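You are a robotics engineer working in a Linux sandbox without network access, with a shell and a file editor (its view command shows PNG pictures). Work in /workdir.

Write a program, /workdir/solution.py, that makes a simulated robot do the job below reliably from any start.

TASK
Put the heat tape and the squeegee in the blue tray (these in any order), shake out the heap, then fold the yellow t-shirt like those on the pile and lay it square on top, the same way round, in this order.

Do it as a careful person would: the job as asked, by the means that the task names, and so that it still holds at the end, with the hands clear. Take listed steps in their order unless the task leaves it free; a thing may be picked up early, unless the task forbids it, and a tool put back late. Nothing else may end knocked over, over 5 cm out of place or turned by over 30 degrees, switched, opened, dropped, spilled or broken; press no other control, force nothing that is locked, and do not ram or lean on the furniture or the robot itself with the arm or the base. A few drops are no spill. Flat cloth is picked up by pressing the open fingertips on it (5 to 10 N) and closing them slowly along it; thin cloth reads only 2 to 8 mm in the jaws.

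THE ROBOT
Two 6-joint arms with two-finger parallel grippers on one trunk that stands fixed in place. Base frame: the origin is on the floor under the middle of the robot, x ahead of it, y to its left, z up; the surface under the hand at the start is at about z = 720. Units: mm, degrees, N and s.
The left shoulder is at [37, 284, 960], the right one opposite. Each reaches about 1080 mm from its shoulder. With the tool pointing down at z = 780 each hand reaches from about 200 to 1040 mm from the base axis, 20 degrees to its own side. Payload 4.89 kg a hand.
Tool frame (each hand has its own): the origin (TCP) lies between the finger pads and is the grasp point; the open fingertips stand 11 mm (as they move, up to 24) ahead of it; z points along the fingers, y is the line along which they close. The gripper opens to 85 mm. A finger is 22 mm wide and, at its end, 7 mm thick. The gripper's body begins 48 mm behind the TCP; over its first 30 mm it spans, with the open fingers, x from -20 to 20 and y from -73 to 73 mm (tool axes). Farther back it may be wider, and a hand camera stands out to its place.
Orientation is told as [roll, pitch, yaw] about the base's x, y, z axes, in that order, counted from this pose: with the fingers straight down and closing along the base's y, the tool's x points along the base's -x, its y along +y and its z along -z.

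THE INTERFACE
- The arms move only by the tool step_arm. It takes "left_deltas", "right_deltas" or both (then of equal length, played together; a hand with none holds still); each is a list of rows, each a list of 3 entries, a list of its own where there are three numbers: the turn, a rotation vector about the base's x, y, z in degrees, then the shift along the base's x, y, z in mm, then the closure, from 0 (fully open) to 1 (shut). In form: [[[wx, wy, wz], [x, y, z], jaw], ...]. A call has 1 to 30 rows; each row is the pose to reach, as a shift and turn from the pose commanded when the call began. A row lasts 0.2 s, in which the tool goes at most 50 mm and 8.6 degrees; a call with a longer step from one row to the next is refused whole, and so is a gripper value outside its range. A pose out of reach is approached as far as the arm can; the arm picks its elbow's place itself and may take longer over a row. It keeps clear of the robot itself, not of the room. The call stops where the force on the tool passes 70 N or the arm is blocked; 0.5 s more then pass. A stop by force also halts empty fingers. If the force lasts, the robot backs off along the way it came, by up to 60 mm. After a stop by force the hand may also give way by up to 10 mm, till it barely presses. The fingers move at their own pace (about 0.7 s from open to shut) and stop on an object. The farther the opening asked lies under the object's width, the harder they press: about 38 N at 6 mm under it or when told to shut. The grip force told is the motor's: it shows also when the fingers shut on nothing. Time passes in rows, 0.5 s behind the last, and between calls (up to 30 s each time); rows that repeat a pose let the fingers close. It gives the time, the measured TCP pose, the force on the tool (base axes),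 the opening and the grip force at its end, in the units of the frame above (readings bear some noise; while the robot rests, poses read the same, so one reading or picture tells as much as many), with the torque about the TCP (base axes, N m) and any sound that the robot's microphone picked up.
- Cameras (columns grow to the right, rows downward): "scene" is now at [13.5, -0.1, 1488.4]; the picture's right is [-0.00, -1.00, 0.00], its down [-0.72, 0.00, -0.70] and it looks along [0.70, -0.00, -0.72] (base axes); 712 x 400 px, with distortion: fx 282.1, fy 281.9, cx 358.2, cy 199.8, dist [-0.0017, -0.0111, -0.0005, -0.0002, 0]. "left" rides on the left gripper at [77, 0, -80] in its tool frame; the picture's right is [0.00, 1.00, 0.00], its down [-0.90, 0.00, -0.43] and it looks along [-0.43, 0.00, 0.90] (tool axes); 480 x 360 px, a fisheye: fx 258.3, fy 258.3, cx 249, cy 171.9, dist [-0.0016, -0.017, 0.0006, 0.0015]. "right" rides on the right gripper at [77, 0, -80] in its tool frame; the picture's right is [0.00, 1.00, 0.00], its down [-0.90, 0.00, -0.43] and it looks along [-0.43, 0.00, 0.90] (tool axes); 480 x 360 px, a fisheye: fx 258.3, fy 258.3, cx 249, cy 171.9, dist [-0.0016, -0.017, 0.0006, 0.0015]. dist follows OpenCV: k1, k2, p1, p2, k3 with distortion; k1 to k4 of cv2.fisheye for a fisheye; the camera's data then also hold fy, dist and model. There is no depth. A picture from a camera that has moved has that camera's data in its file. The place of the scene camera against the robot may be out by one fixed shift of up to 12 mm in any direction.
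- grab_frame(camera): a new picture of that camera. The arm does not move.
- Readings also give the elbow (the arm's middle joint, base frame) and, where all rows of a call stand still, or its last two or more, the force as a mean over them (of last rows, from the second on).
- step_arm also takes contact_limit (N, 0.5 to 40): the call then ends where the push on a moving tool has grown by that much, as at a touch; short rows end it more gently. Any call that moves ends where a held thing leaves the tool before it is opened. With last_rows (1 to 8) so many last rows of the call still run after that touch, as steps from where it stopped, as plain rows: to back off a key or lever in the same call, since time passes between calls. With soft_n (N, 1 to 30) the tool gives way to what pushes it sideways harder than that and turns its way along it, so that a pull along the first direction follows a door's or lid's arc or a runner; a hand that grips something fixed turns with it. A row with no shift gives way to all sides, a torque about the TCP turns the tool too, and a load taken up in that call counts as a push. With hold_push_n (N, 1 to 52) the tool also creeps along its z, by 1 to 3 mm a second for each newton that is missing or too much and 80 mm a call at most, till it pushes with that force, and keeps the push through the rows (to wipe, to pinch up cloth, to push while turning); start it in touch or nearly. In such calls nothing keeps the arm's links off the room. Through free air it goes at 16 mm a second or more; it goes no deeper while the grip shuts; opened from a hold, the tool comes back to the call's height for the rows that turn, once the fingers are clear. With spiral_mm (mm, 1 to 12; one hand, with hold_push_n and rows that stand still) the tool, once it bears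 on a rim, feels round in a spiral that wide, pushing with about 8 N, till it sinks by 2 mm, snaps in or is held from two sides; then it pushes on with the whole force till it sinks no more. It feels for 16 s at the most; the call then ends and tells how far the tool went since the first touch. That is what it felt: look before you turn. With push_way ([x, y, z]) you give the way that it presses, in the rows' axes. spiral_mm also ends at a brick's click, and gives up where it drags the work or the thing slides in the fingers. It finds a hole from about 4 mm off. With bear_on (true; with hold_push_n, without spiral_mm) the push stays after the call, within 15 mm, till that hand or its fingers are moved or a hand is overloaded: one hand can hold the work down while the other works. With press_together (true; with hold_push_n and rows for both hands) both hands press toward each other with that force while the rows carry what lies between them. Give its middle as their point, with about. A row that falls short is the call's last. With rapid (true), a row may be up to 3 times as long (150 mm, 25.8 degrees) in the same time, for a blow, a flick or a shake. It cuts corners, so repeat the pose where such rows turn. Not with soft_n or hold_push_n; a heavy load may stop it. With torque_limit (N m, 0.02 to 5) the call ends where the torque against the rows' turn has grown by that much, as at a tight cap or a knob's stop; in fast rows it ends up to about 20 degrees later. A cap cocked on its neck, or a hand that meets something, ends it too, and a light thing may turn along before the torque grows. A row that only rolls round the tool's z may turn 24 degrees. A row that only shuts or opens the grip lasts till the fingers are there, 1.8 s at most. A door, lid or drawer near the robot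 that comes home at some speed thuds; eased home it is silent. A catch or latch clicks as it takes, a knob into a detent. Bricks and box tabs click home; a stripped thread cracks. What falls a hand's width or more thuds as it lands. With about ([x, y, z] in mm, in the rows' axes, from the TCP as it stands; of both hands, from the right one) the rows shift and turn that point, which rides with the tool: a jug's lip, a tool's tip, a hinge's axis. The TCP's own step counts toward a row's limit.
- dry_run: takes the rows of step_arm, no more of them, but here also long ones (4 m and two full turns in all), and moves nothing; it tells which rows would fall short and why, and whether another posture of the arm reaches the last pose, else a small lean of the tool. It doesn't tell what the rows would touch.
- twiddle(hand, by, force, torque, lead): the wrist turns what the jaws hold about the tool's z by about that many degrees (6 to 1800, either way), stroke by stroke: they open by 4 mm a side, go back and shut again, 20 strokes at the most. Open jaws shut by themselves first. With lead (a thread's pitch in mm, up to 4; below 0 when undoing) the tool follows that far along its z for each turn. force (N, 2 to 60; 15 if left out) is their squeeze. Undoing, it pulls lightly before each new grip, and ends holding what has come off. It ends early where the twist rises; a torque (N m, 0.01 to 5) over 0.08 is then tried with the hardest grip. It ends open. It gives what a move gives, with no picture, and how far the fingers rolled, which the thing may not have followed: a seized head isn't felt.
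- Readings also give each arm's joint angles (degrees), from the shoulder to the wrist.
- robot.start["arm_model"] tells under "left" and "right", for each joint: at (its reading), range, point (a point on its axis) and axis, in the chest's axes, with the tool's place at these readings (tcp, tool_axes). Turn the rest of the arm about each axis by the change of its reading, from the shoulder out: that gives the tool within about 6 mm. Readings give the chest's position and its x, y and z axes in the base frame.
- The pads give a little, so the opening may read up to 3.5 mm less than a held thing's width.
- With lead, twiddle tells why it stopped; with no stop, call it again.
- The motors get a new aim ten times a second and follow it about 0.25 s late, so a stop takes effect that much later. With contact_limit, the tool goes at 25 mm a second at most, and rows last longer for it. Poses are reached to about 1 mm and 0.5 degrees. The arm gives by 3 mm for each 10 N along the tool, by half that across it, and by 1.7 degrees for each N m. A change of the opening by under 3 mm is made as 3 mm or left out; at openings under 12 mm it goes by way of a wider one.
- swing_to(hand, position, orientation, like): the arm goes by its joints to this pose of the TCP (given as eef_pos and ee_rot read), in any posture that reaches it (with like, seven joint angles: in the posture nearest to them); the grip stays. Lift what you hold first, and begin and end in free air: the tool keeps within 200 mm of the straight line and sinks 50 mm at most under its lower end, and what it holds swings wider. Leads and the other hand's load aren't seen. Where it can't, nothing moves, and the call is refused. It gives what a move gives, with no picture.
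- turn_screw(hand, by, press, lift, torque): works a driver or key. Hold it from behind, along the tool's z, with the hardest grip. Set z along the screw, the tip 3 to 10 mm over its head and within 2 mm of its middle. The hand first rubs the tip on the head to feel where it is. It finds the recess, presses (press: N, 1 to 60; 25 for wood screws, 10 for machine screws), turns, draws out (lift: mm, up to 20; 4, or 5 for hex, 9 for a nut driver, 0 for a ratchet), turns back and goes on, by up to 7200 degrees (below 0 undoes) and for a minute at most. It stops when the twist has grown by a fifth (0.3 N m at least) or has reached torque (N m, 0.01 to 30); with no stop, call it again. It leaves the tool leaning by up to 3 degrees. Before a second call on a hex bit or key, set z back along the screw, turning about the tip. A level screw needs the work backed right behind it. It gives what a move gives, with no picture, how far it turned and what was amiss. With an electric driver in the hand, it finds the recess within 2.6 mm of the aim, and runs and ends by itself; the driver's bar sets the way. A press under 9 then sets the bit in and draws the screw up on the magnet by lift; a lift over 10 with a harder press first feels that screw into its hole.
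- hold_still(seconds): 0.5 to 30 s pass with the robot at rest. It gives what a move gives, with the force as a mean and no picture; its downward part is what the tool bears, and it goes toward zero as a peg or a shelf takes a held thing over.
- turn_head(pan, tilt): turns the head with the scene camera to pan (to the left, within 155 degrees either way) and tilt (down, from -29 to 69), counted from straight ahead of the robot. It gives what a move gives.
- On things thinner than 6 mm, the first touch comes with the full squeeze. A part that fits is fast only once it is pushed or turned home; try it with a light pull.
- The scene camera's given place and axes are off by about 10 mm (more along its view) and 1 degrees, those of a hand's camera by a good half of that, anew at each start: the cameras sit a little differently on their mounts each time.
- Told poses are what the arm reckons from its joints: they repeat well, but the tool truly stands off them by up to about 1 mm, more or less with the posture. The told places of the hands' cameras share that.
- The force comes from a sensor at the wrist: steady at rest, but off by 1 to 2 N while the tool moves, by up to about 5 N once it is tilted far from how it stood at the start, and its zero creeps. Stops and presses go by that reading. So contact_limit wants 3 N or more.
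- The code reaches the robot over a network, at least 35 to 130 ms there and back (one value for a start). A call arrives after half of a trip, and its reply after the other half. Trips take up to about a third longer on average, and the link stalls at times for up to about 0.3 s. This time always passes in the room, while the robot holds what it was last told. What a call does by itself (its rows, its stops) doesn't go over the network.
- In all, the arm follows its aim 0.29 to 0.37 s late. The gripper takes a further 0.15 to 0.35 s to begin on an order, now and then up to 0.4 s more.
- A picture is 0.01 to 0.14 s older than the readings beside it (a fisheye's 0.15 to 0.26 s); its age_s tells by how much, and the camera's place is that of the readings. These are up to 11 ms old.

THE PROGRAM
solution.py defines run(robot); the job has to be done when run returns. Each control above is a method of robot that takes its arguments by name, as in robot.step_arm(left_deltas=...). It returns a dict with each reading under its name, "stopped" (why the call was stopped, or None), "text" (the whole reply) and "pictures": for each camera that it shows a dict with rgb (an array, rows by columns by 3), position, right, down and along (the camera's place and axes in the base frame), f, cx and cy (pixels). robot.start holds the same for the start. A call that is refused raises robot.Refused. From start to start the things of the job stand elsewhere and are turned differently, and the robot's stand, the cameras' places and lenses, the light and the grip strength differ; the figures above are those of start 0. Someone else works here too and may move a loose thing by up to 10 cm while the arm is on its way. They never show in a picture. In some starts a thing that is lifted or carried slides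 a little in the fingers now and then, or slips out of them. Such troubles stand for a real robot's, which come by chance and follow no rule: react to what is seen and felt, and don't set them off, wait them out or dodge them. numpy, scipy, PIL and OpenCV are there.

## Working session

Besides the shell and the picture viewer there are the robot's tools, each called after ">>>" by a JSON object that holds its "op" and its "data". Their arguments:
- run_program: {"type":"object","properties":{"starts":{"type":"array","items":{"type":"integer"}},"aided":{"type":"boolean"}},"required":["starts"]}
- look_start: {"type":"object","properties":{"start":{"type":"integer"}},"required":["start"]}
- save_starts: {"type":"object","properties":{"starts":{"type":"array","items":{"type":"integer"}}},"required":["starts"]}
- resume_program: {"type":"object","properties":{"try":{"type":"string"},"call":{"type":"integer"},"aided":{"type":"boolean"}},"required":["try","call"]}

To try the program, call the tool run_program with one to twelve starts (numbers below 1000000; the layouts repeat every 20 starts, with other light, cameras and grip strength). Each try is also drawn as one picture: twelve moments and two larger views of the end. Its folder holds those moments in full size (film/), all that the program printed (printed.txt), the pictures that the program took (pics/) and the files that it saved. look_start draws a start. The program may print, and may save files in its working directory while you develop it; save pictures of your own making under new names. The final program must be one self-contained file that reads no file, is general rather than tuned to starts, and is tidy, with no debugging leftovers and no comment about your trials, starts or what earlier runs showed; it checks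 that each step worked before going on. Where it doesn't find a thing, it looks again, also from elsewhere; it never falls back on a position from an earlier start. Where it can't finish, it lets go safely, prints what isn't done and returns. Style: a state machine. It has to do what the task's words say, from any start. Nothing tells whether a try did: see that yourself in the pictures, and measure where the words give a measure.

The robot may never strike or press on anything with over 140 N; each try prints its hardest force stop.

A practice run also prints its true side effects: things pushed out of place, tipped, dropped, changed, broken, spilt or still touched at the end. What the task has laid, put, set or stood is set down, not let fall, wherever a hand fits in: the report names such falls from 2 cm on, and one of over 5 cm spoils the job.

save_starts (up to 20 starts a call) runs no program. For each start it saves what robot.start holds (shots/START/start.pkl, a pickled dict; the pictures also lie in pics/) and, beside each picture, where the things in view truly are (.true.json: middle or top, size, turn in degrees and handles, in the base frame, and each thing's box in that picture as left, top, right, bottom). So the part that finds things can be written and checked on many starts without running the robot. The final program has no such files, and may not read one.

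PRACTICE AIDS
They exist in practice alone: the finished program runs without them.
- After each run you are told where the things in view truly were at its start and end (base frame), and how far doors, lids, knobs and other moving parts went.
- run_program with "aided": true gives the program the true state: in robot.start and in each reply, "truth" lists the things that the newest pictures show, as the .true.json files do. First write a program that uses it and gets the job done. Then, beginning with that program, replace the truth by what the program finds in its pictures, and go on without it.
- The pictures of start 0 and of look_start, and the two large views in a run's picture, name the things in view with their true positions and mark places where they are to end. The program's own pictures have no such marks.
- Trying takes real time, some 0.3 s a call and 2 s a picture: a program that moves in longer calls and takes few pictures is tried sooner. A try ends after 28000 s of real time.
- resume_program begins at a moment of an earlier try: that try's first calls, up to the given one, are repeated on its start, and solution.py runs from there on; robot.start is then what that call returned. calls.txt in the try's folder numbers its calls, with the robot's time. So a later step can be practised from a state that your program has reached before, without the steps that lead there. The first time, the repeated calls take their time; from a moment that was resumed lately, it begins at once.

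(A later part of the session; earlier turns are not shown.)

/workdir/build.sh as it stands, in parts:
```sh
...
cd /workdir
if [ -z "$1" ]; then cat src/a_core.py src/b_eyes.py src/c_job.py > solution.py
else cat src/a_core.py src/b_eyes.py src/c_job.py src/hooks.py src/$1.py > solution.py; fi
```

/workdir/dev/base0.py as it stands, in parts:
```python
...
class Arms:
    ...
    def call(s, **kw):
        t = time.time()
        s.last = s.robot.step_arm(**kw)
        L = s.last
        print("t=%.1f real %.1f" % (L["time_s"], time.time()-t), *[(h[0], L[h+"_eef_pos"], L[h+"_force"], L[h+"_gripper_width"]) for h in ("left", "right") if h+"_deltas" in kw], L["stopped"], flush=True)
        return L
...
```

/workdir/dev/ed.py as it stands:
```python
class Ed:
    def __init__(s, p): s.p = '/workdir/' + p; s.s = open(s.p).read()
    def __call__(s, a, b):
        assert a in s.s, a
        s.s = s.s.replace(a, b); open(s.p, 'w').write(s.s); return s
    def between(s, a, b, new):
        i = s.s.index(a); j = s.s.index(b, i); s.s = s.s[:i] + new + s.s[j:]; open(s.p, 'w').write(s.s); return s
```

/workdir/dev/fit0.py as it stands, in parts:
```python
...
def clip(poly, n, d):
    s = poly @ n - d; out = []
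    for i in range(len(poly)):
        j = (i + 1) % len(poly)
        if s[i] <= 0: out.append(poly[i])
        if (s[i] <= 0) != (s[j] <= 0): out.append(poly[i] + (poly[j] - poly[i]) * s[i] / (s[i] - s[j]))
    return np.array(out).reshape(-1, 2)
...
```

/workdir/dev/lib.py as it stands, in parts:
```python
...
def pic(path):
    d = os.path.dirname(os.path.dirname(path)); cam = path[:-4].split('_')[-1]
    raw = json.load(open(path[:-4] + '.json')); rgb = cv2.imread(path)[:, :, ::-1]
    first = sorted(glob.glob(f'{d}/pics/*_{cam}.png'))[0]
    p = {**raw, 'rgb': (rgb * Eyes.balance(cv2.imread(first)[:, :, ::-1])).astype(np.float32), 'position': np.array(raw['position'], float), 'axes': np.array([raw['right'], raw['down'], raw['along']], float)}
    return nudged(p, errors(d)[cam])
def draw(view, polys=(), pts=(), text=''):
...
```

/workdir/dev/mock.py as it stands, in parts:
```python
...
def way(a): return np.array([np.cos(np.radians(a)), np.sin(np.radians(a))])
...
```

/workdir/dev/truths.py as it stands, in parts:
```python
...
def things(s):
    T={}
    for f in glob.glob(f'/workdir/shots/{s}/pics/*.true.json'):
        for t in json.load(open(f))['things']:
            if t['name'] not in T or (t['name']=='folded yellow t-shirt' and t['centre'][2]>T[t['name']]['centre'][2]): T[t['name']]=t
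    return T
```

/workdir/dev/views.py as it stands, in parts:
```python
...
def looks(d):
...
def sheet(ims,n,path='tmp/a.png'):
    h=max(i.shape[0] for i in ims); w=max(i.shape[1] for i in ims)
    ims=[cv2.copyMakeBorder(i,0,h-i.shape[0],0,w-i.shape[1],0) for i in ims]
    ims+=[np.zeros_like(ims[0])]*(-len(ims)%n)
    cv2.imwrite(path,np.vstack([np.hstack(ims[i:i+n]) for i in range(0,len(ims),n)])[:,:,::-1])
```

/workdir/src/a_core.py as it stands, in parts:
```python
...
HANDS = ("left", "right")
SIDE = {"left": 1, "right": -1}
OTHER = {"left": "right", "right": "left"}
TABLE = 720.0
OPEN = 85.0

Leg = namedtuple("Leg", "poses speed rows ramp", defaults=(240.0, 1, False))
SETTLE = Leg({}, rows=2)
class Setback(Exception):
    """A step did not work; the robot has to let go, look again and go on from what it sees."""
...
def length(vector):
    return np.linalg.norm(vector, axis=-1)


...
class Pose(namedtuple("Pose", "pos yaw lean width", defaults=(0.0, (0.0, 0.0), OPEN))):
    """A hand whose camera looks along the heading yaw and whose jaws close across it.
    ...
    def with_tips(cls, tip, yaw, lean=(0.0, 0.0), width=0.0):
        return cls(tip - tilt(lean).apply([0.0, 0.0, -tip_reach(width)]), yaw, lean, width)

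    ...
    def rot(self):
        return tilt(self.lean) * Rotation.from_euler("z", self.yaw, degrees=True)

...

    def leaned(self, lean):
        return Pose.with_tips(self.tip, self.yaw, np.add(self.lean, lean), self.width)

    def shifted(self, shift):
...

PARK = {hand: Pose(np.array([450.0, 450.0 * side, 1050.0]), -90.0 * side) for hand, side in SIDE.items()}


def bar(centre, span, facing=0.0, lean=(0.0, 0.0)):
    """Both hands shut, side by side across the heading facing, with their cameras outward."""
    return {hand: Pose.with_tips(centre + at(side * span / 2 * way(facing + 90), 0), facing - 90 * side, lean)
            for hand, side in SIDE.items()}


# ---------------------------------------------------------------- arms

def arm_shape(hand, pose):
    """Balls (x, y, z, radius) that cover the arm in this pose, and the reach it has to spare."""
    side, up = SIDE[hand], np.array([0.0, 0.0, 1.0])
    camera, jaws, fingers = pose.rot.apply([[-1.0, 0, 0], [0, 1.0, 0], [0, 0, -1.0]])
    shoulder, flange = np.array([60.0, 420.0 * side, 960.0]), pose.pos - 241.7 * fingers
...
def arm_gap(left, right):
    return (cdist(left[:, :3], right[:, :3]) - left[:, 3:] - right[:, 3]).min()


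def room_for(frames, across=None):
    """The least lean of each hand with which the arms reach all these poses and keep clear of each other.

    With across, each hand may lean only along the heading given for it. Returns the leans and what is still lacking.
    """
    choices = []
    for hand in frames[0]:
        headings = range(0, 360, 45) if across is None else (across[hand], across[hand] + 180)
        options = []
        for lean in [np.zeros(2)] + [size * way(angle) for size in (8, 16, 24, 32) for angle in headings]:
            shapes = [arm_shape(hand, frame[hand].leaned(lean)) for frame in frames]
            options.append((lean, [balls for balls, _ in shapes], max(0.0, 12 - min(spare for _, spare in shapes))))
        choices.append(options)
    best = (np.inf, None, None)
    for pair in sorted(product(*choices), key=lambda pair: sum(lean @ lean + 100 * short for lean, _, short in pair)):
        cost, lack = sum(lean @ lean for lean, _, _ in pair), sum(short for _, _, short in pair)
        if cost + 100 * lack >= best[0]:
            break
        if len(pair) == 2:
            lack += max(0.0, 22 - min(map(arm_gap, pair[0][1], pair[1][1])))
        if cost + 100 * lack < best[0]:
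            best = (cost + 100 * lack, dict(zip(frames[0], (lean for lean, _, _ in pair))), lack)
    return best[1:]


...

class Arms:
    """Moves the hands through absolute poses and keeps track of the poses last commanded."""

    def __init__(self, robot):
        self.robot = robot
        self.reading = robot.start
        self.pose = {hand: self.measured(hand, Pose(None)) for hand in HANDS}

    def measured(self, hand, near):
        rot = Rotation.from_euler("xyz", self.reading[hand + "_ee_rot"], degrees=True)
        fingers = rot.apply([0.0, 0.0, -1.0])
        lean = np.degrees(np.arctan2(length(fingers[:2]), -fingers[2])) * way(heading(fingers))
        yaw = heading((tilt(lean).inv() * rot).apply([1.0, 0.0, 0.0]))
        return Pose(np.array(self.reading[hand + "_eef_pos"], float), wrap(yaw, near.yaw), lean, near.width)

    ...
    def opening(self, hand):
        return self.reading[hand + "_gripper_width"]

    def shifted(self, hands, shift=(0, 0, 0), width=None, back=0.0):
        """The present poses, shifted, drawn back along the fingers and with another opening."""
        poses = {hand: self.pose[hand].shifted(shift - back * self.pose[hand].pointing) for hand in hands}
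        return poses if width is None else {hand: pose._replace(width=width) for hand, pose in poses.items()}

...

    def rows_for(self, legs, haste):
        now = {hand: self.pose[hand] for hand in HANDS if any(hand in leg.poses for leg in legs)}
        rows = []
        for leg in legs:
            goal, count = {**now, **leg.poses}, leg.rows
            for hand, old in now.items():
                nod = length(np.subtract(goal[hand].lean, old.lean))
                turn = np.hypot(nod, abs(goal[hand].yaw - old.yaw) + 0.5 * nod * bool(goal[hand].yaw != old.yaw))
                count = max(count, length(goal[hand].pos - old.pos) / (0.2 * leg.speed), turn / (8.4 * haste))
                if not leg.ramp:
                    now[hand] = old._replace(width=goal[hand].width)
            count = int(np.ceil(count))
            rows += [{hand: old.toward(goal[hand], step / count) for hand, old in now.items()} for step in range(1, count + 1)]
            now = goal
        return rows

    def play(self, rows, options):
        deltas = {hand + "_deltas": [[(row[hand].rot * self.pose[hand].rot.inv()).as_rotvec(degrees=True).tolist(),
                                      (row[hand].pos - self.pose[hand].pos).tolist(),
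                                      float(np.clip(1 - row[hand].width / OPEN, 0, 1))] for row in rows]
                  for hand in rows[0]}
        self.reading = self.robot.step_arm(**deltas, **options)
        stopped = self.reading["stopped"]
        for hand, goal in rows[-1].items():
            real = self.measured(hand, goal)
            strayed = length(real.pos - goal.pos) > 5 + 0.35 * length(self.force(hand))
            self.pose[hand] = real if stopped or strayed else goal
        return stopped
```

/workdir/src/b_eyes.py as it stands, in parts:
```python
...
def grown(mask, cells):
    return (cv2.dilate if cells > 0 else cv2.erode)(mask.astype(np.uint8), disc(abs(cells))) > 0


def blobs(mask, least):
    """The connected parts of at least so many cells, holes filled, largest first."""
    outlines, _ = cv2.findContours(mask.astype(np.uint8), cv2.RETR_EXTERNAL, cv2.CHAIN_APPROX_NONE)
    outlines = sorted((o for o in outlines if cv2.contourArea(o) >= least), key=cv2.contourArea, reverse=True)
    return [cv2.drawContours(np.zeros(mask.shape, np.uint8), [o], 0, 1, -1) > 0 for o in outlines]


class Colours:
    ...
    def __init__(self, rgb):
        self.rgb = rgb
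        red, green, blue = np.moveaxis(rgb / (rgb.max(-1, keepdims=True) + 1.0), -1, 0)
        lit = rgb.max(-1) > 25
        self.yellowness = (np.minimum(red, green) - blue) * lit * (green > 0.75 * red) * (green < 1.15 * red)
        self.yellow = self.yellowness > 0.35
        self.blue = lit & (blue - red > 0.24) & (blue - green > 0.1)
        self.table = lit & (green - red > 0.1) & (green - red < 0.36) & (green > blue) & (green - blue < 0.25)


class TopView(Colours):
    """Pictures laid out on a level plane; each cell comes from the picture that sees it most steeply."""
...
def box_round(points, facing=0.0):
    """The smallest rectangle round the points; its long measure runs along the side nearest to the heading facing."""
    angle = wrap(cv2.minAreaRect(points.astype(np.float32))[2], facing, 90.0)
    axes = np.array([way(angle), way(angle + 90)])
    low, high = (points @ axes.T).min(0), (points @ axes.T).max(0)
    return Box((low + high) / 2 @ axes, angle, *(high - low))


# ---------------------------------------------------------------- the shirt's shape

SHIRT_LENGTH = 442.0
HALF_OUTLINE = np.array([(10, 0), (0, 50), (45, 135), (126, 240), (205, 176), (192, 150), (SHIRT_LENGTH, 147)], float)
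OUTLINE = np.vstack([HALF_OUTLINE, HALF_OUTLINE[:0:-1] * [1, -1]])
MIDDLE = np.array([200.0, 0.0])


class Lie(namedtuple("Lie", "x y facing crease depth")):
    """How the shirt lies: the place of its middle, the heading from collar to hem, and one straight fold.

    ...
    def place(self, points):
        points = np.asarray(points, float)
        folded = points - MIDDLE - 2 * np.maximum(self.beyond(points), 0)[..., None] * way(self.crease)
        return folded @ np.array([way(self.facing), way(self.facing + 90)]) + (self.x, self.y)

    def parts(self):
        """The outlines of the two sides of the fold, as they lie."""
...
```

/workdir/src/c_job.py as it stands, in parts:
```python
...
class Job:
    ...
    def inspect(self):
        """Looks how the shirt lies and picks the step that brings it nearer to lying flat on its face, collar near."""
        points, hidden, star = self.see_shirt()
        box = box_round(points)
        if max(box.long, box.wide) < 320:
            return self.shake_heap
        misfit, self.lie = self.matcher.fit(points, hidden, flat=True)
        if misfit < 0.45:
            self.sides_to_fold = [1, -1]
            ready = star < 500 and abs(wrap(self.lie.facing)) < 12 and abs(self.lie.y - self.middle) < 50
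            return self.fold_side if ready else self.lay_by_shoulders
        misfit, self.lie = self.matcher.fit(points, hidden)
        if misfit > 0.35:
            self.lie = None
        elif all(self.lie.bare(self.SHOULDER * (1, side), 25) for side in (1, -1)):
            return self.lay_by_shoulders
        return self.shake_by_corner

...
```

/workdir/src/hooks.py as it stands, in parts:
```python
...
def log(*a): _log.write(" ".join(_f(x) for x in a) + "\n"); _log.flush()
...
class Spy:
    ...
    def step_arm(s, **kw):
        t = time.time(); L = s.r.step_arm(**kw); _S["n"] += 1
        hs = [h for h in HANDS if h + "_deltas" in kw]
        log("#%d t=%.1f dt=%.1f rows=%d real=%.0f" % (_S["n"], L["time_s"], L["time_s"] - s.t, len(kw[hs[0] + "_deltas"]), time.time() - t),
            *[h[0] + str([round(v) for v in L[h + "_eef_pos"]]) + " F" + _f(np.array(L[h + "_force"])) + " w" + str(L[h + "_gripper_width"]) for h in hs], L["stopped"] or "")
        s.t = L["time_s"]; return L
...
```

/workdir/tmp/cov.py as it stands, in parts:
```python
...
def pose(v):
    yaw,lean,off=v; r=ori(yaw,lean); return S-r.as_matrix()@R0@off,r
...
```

View /workdir/tmp/a.png

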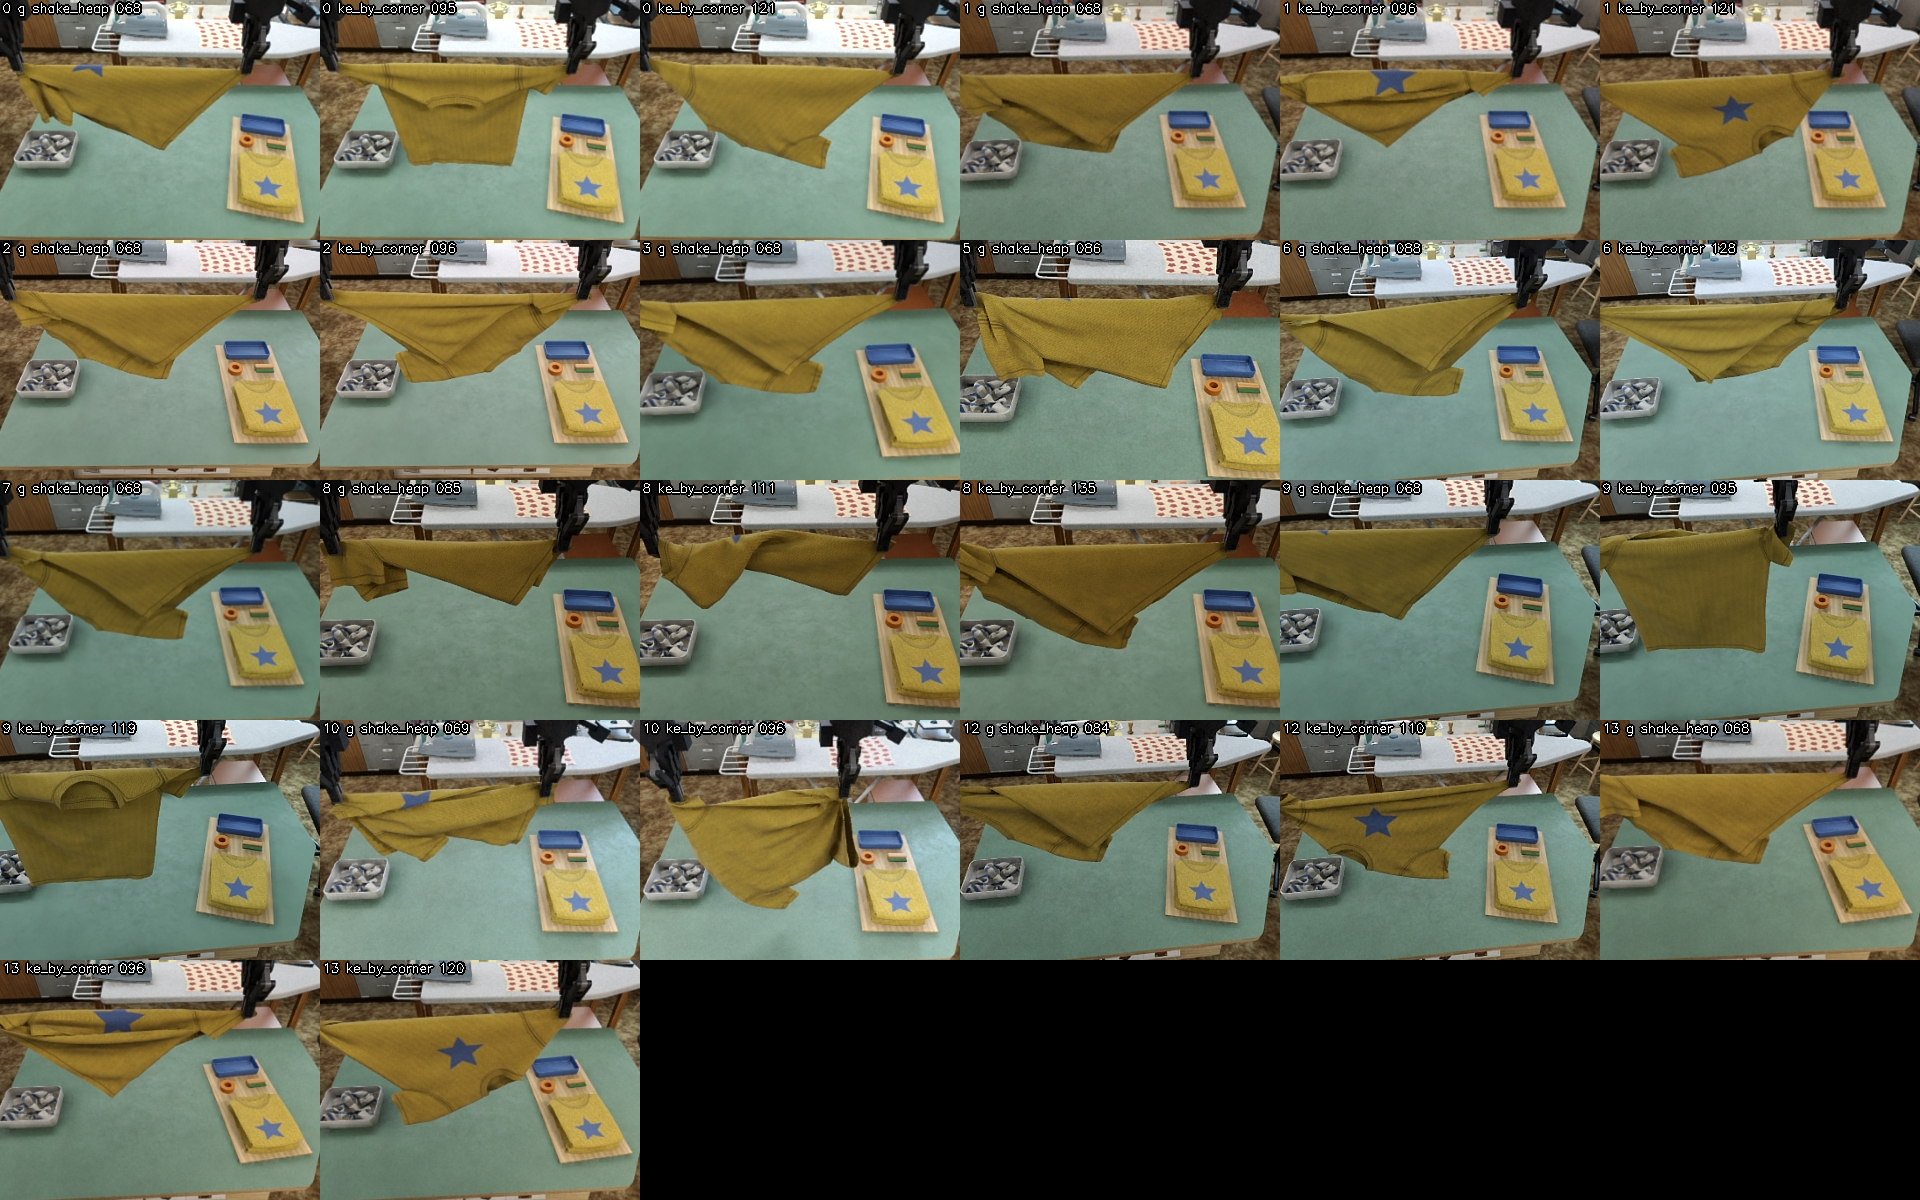

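```bash
cd /workdir/dev && cat > fits.py <<'E'
from lib import *
run, starts = sys.argv[1], sys.argv[2].split(',')
ims=[]
for s in starts:
    d=f'/workdir/runs/{run}_start{s}'; L=[o for o in looks(d)]; lines=open(d+'/log.txt').read().split('\n'); k=-1; fl=None
    for i,l in enumerate(lines):
        if re.match(r'#\d+ look',l): k+=1
        if l.startswith('   fit fold') and L[k][1]=='inspect':
            v=[float(x) for x in re.findall(r'-?\d+\.?\d*',l)]; lie=Lie(*v[1:6])
            nxt=[x for x in lines[i:] if x.startswith('==')][:1]
            if len(sys.argv)>3 and nxt and not re.search(sys.argv[3],nxt[0]): continue
            view=TopView([pic(L[k-1][3]),pic(L[k][3])],724,(630,40),(260,320),2.0)
            pts=list(zip(L[k][2],'HHSSN')) if L[k][2] is not None else []
            ims.append(draw(view,lie.parts(),pts+[(lie.place((50,115*q)),'o') for q in(1,-1)],f'{s} {v[0]} '+(nxt[0][3:] if nxt else '')))
sheet(ims,6,'/workdir/tmp/a.png'); print(len(ims))
E
python3 fits.py 012 0,1,2,3,5,6,7,8,9,10,12,13
```

```text
26
```

View /workdir/tmp/a.png

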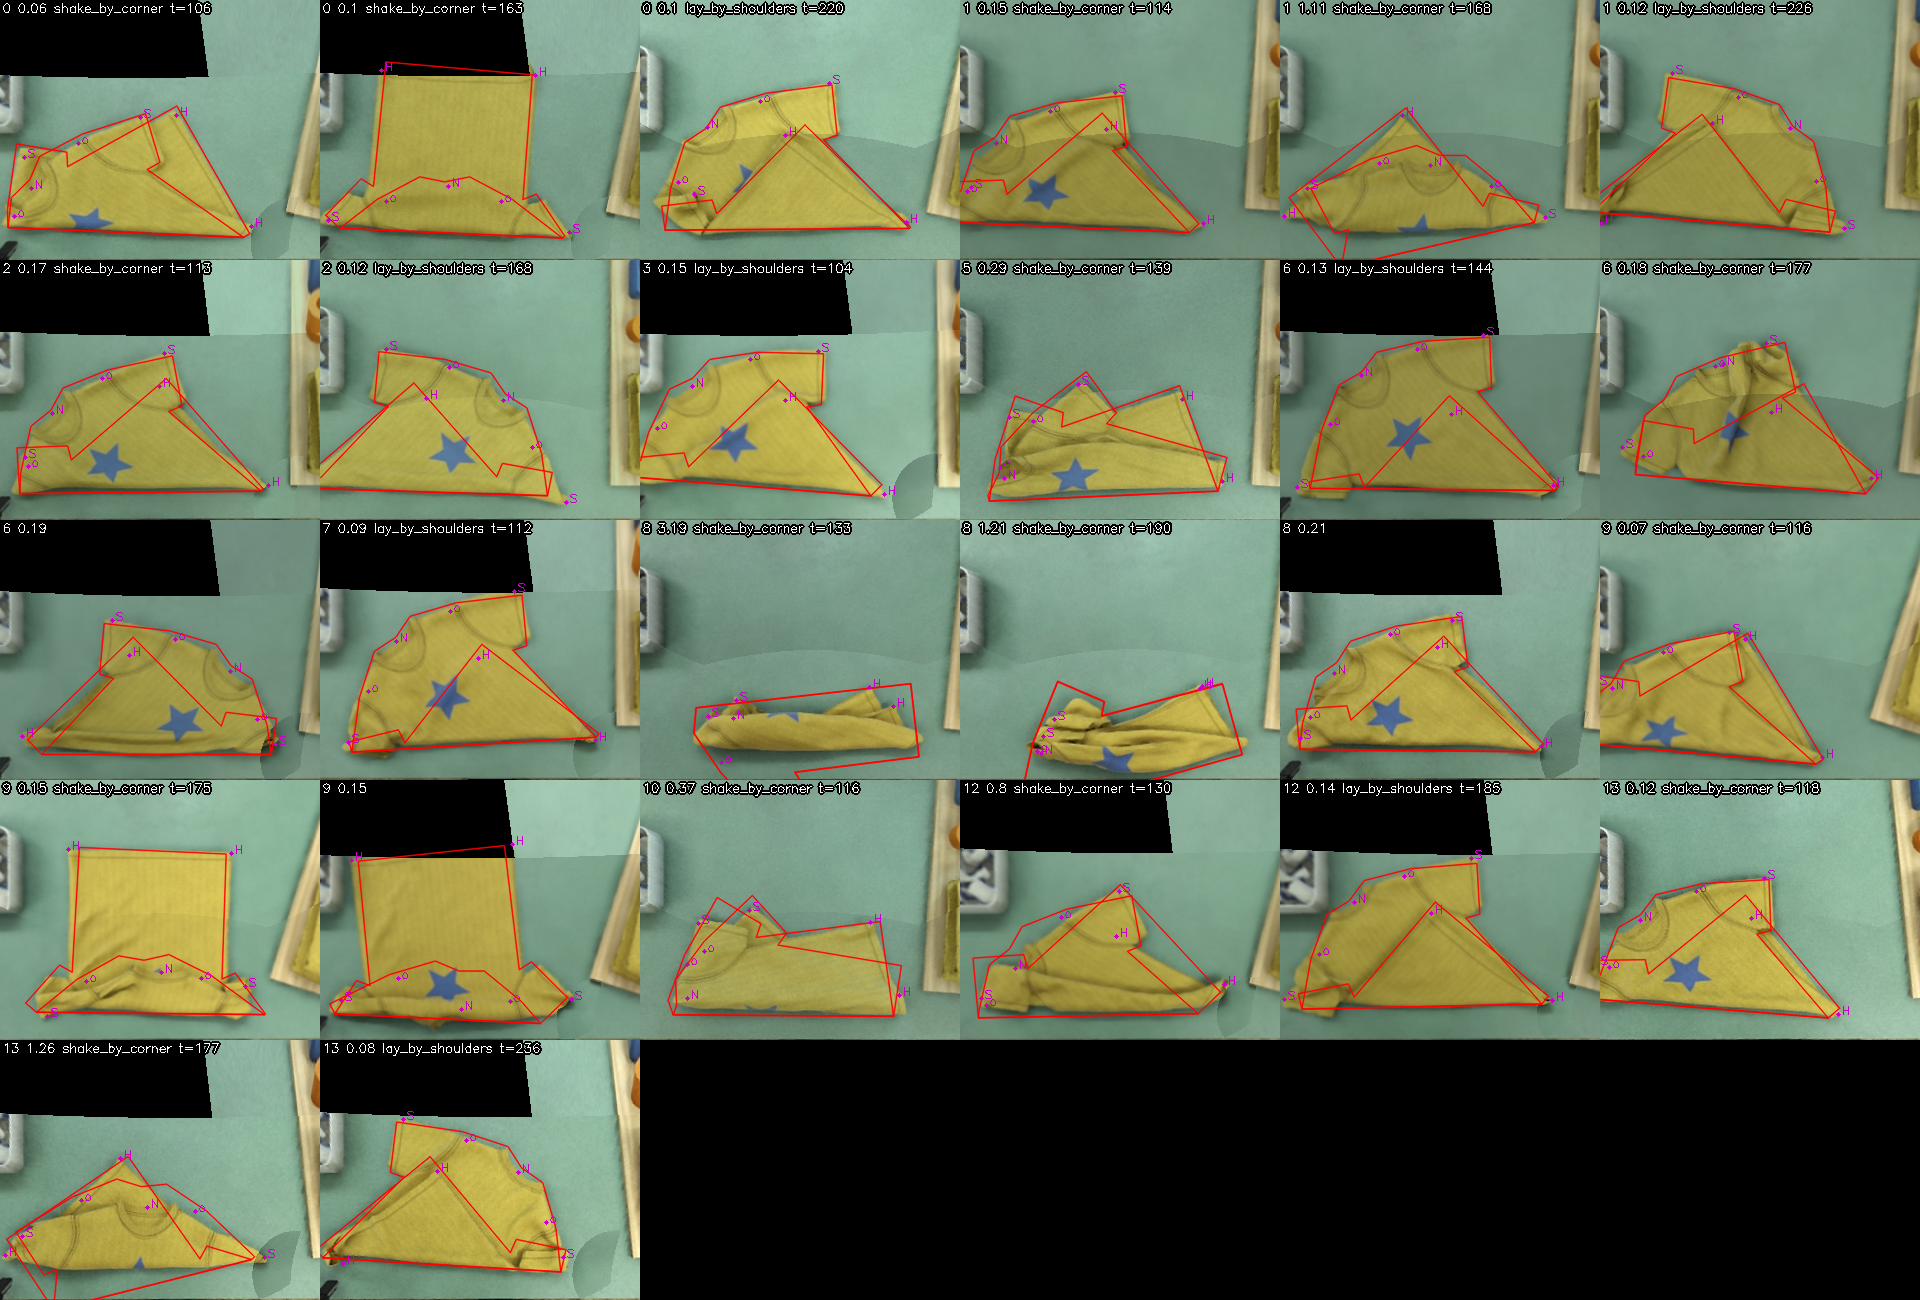

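```bash
cd /workdir/dev && python3 - <<'E'
from lib import *
ims=[]
for s in (0,2,3,7,10,12,1,13):
    L=[o for o in looks(f'/workdir/runs/012_start{s}') if o[3]]
    a=[o for o in L if o[0]=='scene' and o[1]=='lay_by_shoulders'][-1]
    im=cv2.resize(cv2.imread(a[3])[60:270,250:460,::-1],(320,320),interpolation=cv2.INTER_CUBIC); cv2.putText(im,str(s),(2,14),0,.5,(255,0,0),2); ims.append(im)
    print(s,[l.split('open')[1].strip() for l in open(f'/workdir/runs/012_start{s}/log.txt') if 'truth' in l][-1])
for s in (0,2,3,12):
    L=[o for o in looks(f'/workdir/runs/012_start{s}') if o[3]]
    a=[o for o in L if o[0]=='right' and o[1]=='pinched lay_by_shoulders'][-1]
    ims.append(cv2.imread(a[3])[20:340,90:410,::-1].copy())
sheet(ims,4,'/workdir/tmp/a.png')
E
grep -A14 '== lay_by_shoulders' ../runs/012_start6/log.txt | grep -v truth | cut -c1-250 | tail -8
```

```text
0 0.24 top 812.0
2 0.37 top 812.0
3 0.27 top 811.0
7 0.34 top 799.0
10 0.28 top 808.0
12 0.26 top 804.0
1 0.16 top 1176.0
13 0.14 top 1196.0
#79 t=154.7 dt=1.4 rows=3 real=18 l[569, 266, 744] F[-1.3, 0.5, 7.1] w36.7 r[714, 88, 745] F[0.7, -0.1, 6.5] w36.0 
#80 t=168.0 dt=13.3 rows=7 real=173 l[569, 265, 746] F[-1.3, 0.9, 8.4] w6.5 r[714, 88, 746] F[-1.4, -1.5, 7.4] w2.4 
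#81 look left pinched lay_by_shoulders
#82 look right pinched lay_by_shoulders
#83 t=170.1 dt=2.1 rows=11 real=24 l[522, 225, 885] F[-0.4, -0.1, -0.2] w0.0 r[670, 50, 885] F[0.3, -0.2, -0.8] w2.0 stopped in row 4 (left hand): the held thing left the tool; the commanded pose is now the measured one
   resync left [620.0, 152.6, 1194.0] [521.8, 224.9, 885.0]
   resync right [620.0, -77.5, 1194.0] [670.3, 50.1, 885.2]
   SETBACK the arms were stopped: stopped in row 4 (left hand): the held thing left the tool; the commanded pose is now the measured one
```

View /workdir/tmp/a.png

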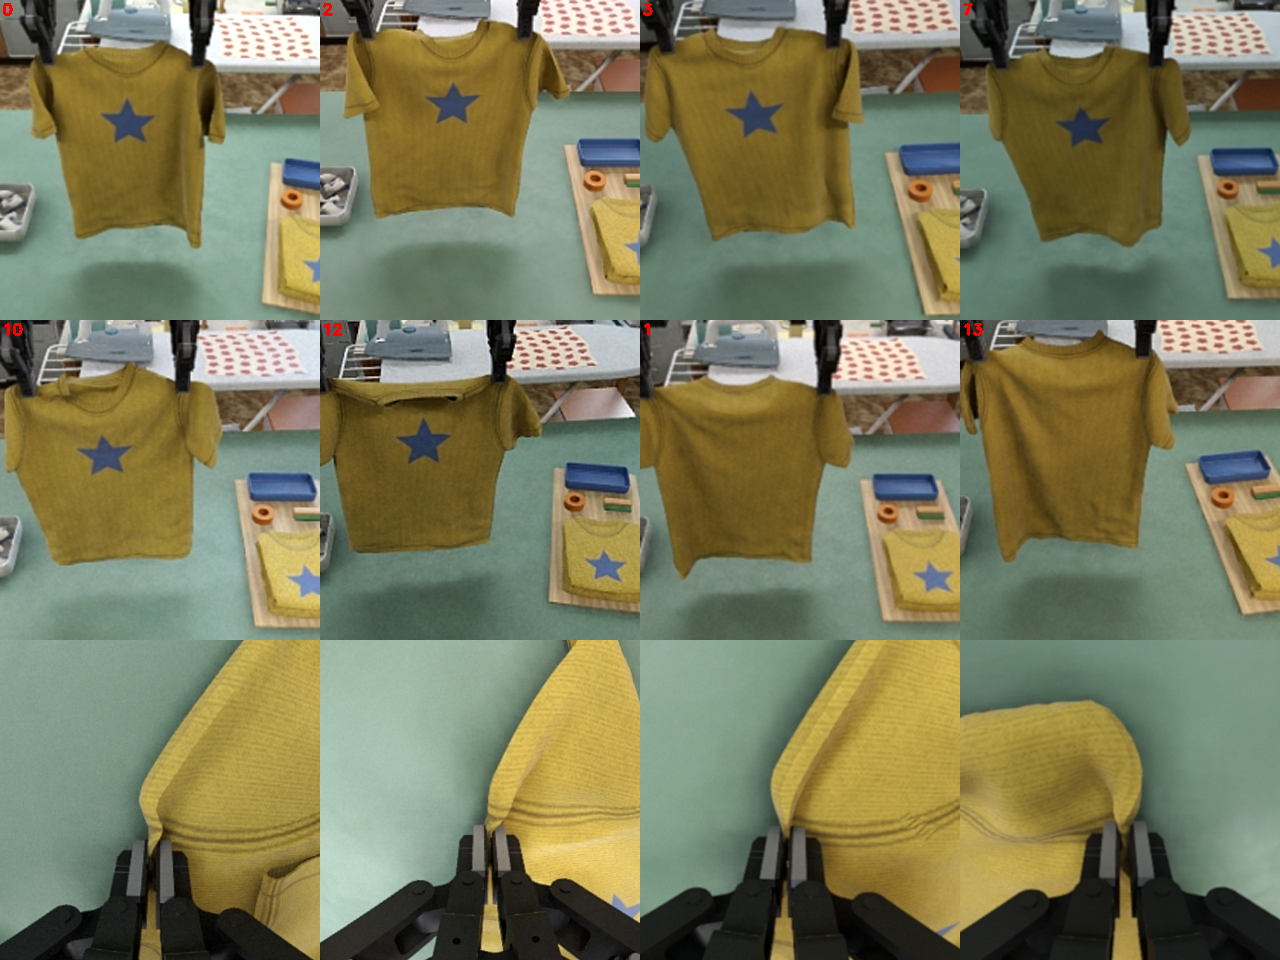

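```bash
cd /workdir/dev && cat truths.py | head -20; sed -n 1,200p mock.py | grep -n -E "def |class " ; python3 - <<'E'
from lib import *
from truths import things
ims=[]
for s in (0,1,2,3,5,6,7,8,9,10,12,13):
    L=[o for o in looks(f'/workdir/runs/012_start{s}') if o[3]]
    T=things(s); tp=T['heat tape']['centre']; sq=T['squeegee']['centre']
    v=TopView([pic(L[i][3]) for i in (0,2,3)],745,((tp[0]+sq[0])/2+20,(tp[1]+sq[1])/2),(70,110),0.7)
    def col(c,r0,r1):
        m=(length(v.xy-c[:2])>=r0)&(length(v.xy-c[:2])<r1)&v.seen
        return np.median(v.rgb[m],0).round().astype(int).tolist() if m.any() else None
    f=way(T['squeegee']['yaw']+90)
    print(s,'tape',col(np.array(tp),16,23),'handle',col(np.array(sq[:2])+7*f,0,6),'blade',col(np.array(sq[:2])-11*f,0,3),'board',col(np.array(sq[:2])-32*f,0,6),col((np.array(sq)+tp)/2,0,8))
    ims.append(draw(v,text=str(s)))
sheet(ims,4,'/workdir/tmp/a.png')
E
```

```text
import json, glob, numpy as np
def things(s):
    T={}
    for f in glob.glob(f'/workdir/shots/{s}/pics/*.true.json'):
        for t in json.load(open(f))['things']:
            if t['name'] not in T or (t['name']=='folded yellow t-shirt' and t['centre'][2]>T[t['name']]['centre'][2]): T[t['name']]=t
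    return T
9:def way(a): return np.array([np.cos(np.radians(a)), np.sin(np.radians(a))])
10:def rect(c, a, l, w): return np.array([np.array(c[:2]) + i*l/2*way(a) + j*w/2*way(a+90) for i, j in ((1, 1), (1, -1), (-1, -1), (-1, 1))])
11:def star(c, a): return np.array([c + (47 if i % 2 == 0 else 20)*way(a+36*i) for i in range(10)])
12:def circ(c, r): return np.array([np.array(c[:2]) + r*way(a) for a in range(0, 360, 15)])
13:class Refused(Exception): pass
14:class Mock:
16:    def __init__(s, sid, G, script):
22:    def show(s, lie, up):
24:    def stage(s, name, job):
42:    def polys(s):
52:    def render(s, cam):
66:    def reply(s):
73:    def step_arm(s, left_deltas=None, right_deltas=None, rapid=False, **kw):
89:    def grab_frame(s, camera): s.n += 1; return {"pictures": {camera: s.render(camera)}}
90:    def turn_head(s, pan, tilt): return s.reply()
91:    def hold_still(s, seconds): s.t += seconds; return s.reply()
0 tape [184, 128, 47] handle [229, 201, 153] blade [80, 142, 94] board [187, 175, 132] [213, 202, 160]
1 tape [175, 126, 56] handle [187, 164, 121] blade [61, 108, 72] board [143, 133, 99] [178, 169, 133]
2 tape [196, 150, 77] handle [189, 170, 129] blade [73, 117, 76] board [144, 137, 101] [179, 174, 135]
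3 tape [207, 149, 67] handle [206, 173, 106] blade [73, 129, 81] board [192, 179, 135] [195, 182, 137]
5 tape [194, 140, 60] handle [182, 158, 109] blade [65, 115, 76] board [158, 150, 117] [181, 171, 132]
6 tape [175, 125, 48] handle [179, 156, 116] blade [64, 113, 74] board [148, 139, 105] [170, 162, 128]
7 tape [195, 132, 71] handle [186, 153, 94] blade [61, 105, 71] board [152, 140, 106] [178, 164, 125]
8 tape [207, 140, 58] handle [195, 168, 127] blade [62, 111, 73] board [158, 145, 109] [191, 179, 144]
9 tape [214, 142, 54] handle [219, 185, 137] blade [71, 127, 85] board [184, 169, 128] [202, 188, 148]
10 tape [188, 142, 75] handle [181, 162, 122] blade [60, 102, 67] board [149, 142, 107] [165, 158, 124]
12 tape [187, 127, 49] handle [210, 180, 125] blade [71, 127, 83] board [191, 178, 135] [197, 186, 142]
13 tape [243, 174, 88] handle [224, 182, 113] blade [75, 132, 85] board [190, 173, 127] [223, 208, 155]
```

View /workdir/tmp/a.png

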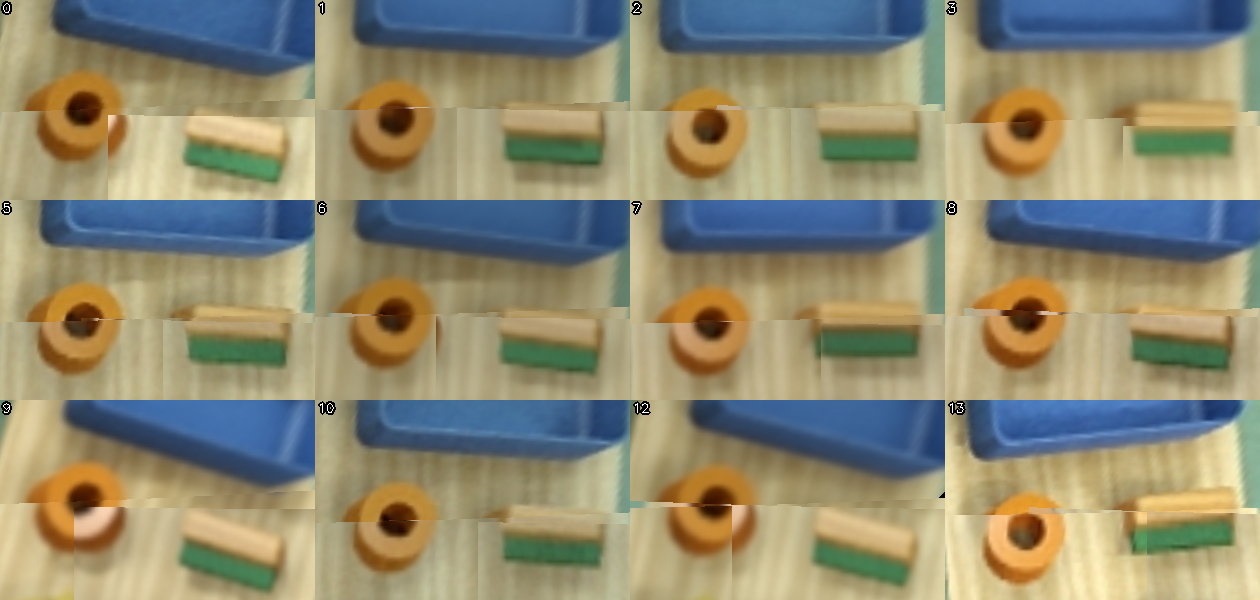

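```bash
cd /workdir && mkdir -p old && cp -r src old/src_012 && python3 - <<'E'
import sys; sys.path.insert(0,'dev')
from ed import Ed
a=Ed('src/a_core.py')
a('''OPEN = 85.0
''','''OPEN = 85.0
NODS = (0, 8, -8, 16, -16, 24, -24, 32, -32)
''')
a('''    def leaned(self, lean):
        return Pose.with_tips(self.tip, self.yaw, np.add(self.lean, lean), self.width)
''','''    def nodded(self, angle):
        """The same fingertips with the hand leaned along its heading, which keeps both of them level."""
        return Pose.with_tips(self.tip, self.yaw, self.lean + angle * way(self.yaw), self.width)
''')
a('''            for hand, side in SIDE.items()}


# ---------------------------------------------------------------- arms
''','''            for hand, side in SIDE.items()}


def nodded(frame, nods):
    return {hand: pose.nodded(nods[hand]) for hand, pose in frame.items()}


def retreat(frame):
    """The poses by which open hands leave cloth that they have laid down: back along the fingers, then up."""
    back = {hand: pose.shifted((0, 0, 8) - 38 * pose.pointing)._replace(width=35.0) for hand, pose in frame.items()}
    return [back, {hand: pose.shifted((0, 0, 50))._replace(lean=np.multiply(pose.lean, 0.7)) for hand, pose in back.items()}]


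# ---------------------------------------------------------------- arms
''')
a.between('def room_for(','class Arms:','')
a.between('    def shifted(self, hands','    def rows_for(','''    def holds(self, hand):
        return self.pose[hand].width == 0 and self.opening(hand) > 1.0

    def shifted(self, hands, shift=(0, 0, 0), width=None):
        """The present poses, shifted and with another opening."""
        poses = {hand: self.pose[hand].shifted(shift) for hand in hands}
        return poses if width is None else {hand: pose._replace(width=width) for hand, pose in poses.items()}

    def move(self, *legs, **options):
        """Plays the legs. Returns whether a contact_limit ended them; any other stop is a setback."""
        rows = self.rows_for(legs, 3 if options.get("rapid") else 1)
        while rows:
            count = len(list(takewhile(lambda row: all(abs(pose.yaw - self.pose[hand].yaw) < 165 for hand, pose in row.items()),
                                       rows[:30])))
            stopped, rows = self.play(rows[:count], options), rows[count:]
            if stopped and "contact_limit" in options and "left the tool" not in stopped:
                return True
            if stopped:
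                raise Setback(f"the arms were stopped: {stopped}")
        return False

    def route(self, goal, speed=240.0):
        """Legs to the goal poses: both hands at once or, where the arms would meet on the way, one after the other."""
        def gap(legs):
            return min(arm_gap(*(arm_shape(hand, row.get(hand, self.pose[hand]))[0] for hand in HANDS))
                       for row in self.rows_for(legs, 1))

        firsts = [[]] + [[Leg({hand: pose}, speed)] for hand, pose in goal.items()]
        firsts += [[Leg({hand: PARK[hand]}, speed), Leg({OTHER[hand]: goal[OTHER[hand]]}, speed)]
                   for hand in HANDS if len(goal) == 2]
        return max((first + [Leg(goal, speed)] for first in firsts), key=lambda legs: min(gap(legs), 20.0))

    def nods_for(self, frames, empty=False):
        """The least nod of each hand with which the arms get through these poses; empty hands may come by a detour."""
        def options(hand):
            for nod in NODS if hand in frames[0] else NODS[:1]:
                balls, spare = zip(*(arm_shape(hand, frame.get(hand, self.pose[hand]).nodded(nod)) for frame in frames))
                if min(spare) > 8:
                    yield nod, balls

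        ranked = []
        for (left, left_balls), (right, right_balls) in product(*map(options, HANDS)):
            gap = min(map(arm_gap, left_balls, right_balls))
            if gap > 5:
                ranked.append((left ** 2 + right ** 2 + 100 * max(0.0, 25 - gap), left, right))
        for _, *pair in sorted(ranked)[:25]:
            nods = dict(zip(HANDS, pair))
            first, *rest = (nodded(frame, nods) for frame in frames)
            if self.can_follow((self.route(first) if empty else [Leg(first)]) + [Leg(frame) for frame in rest]):
                return nods
        raise Setback("the arms have no room for the next move")

    def can_follow(self, legs):
        rows = self.rows_for(legs, 1)
        rows = [rows[index] for index in np.unique(np.linspace(0, len(rows) - 1, 30).round().astype(int))]
        try:
            return "fall short" not in self.robot.dry_run(**self.deltas(rows))["text"]
        except self.robot.Refused:
            return False

''')
i=a.s.index('    def play(self')
a.s=a.s[:i]+'''    def deltas(self, rows):
        return {hand + "_deltas": [[(row[hand].rot * self.pose[hand].rot.inv()).as_rotvec(degrees=True).tolist(),
                                    (row[hand].pos - self.pose[hand].pos).tolist(),
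                                    float(np.clip(1 - row[hand].width / OPEN, 0, 1))] for row in rows]
                for hand in rows[0]}

    def play(self, rows, options):
        """Plays the rows in one call. Returns why the hands did not get to their end, or None."""
        try:
            self.reading = self.robot.step_arm(**self.deltas(rows), **options)
        except self.robot.Refused as refusal:
            raise Setback(f"a move was refused: {refusal}") from refusal
        stopped = self.reading["stopped"] or ("a pose is out of reach" if "out of reach" in self.reading["text"] else None)
        for hand, goal in rows[-1].items():
            self.pose[hand] = self.measured(hand, goal) if stopped else goal
        return stopped

'''
open(a.p,'w').write(a.s)

b=Ed('src/b_eyes.py')
b('''        self.table = lit''','''        self.redness = lit * (red - green)
        self.orange = (self.redness > 0.17) & (blue < green)
        self.green = lit & (green - red > 0.36) & (green - blue > 0.22)
        self.table = lit''')
b('''

# ---------------------------------------------------------------- the shirt's shape
''','''

def long_box(points):
    """The smallest rectangle round the points, facing along its longer side."""
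    return max(box_round(points, 45.0), box_round(points, 135.0), key=lambda box: box.long)


def parts_of_size(view, mask, least, most):
    """The connected parts whose area lies between these bounds."""
    return [part for part in blobs(mask, least / view.cell ** 2) if part.sum() * view.cell ** 2 < most]


def find_tray(view):
    parts = parts_of_size(view, grown(grown(view.blue, 4 / view.cell), -4 / view.cell), 8000, 25000)
    return long_box(view.xy[parts[0]]) if parts else None


def find_tape(view):
    parts = parts_of_size(view, grown(grown(view.orange, -1.5 / view.cell), 1.5 / view.cell), 900, 5000)
    parts = [part for part in parts if view.rgb[part, 0].mean() > 1.15 * np.median(view.rgb[view.seen, 0]) * 0.75
             and view.orange[grown(part, 15 / view.cell) & ~grown(part, 8 / view.cell)].mean() < 0.15]
    if not parts:
        return None
    return long_box(view.xy[max(parts, key=lambda part: (view.redness[part] > 0.25).sum())])


def find_squeegee(view):
    """Finds the green blade; the handle lies along that side of it which is redder."""
    parts = parts_of_size(view, grown(grown(view.green, -1.5 / view.cell), 1.5 / view.cell), 300, 2500)
    if not parts:
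        return None
    blade = long_box(view.xy[parts[0]])
    along, aside = ((view.xy - blade.centre) @ way(blade.facing + turn) for turn in (0, 90))
    side = max((1, -1), key=lambda side: view.redness[(np.abs(along) < 25) & (np.abs(side * aside - 19) < 7)].mean())
    return blade._replace(centre=blade.centre + 11 * side * way(blade.facing + 90))


# ---------------------------------------------------------------- the shirt's shape
''')
b('''MIDDLE = np.array([200.0, 0.0])
''','''MIDDLE = np.array([200.0, 0.0])
PRINT = np.array([155.0, 0.0])
SHOULDER = np.array([36.0, 115.0])
SLEEVE_TIP, HEM_CORNER = HALF_OUTLINE[3], HALF_OUTLINE[-1]
''')
E
cd dev && python3 - <<'E'
from lib import *
from truths import things
for s in (0,1,2,3,5,6,7,8,9,10,12,13):
    L=[o for o in looks(f'/workdir/runs/012_start{s}') if o[3]]
    T=things(s); out=[]
    for idx in ((2,),(3,),(0,1),(5,),(6,)):
        P=[pic(L[i][3]) for i in idx]; o=''
        for f,n,z in ((find_tape,'heat tape',740),(find_squeegee,'squeegee',745),(find_tray,'blue tray',755)):
            b=f(TopView(P,z,(730,-350),(300,350),1.5)); o+=' '+('--' if b is None else '%2.0f'%length(b.centre-T[n]['centre'][:2]))
        out.append(o)
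    print(s,' |'.join(out))
E
ls ../runs/011_start7/pics | tail -5
```

```text
0  13  4 -- | --  3 -- |  0  9  8 | 18 -- -- |  6  5 --
1  10  4 -- | 10  3 -- |  2  8  6 |  2 29 -- | --  3 --
2  10  6 -- |  8  5 -- |  4 12 11 |  3  6 -- | --  8 30
3  13  2 -- | 13 22 -- |  0  7  4 |  2  7 -- | --  4 --
5  15  4 -- | 13  4 -- |  1  5  4 |  2 31 -- | --  5 --
6  14  5 -- | 14  3 -- |  3 10  9 |  4 32 -- |  6  7 --
7  13 24 -- | 12 23 -- |  1  8  6 |  1 28 -- | 24  4 --
8  14  2 -- | 12  2 -- |  1  7  6 |  1 28 -- | 22  4 --
9  14  4 -- | 20  1 -- |  1  8  8 |  1 -- -- |  4  5 --
10  14  3 -- | 14  4 -- |  1  6  6 |  1 11 -- | --  5 --
12  15  2 -- | 14  1 -- |  1  6  5 |  1 -- -- |  4  3 --
13   7  2 -- |  4  2 -- |  2  5  4 |  1  4 41 | --  4 --
036_right.png
039_right.json
039_right.png
041_right.json
041_right.png
```

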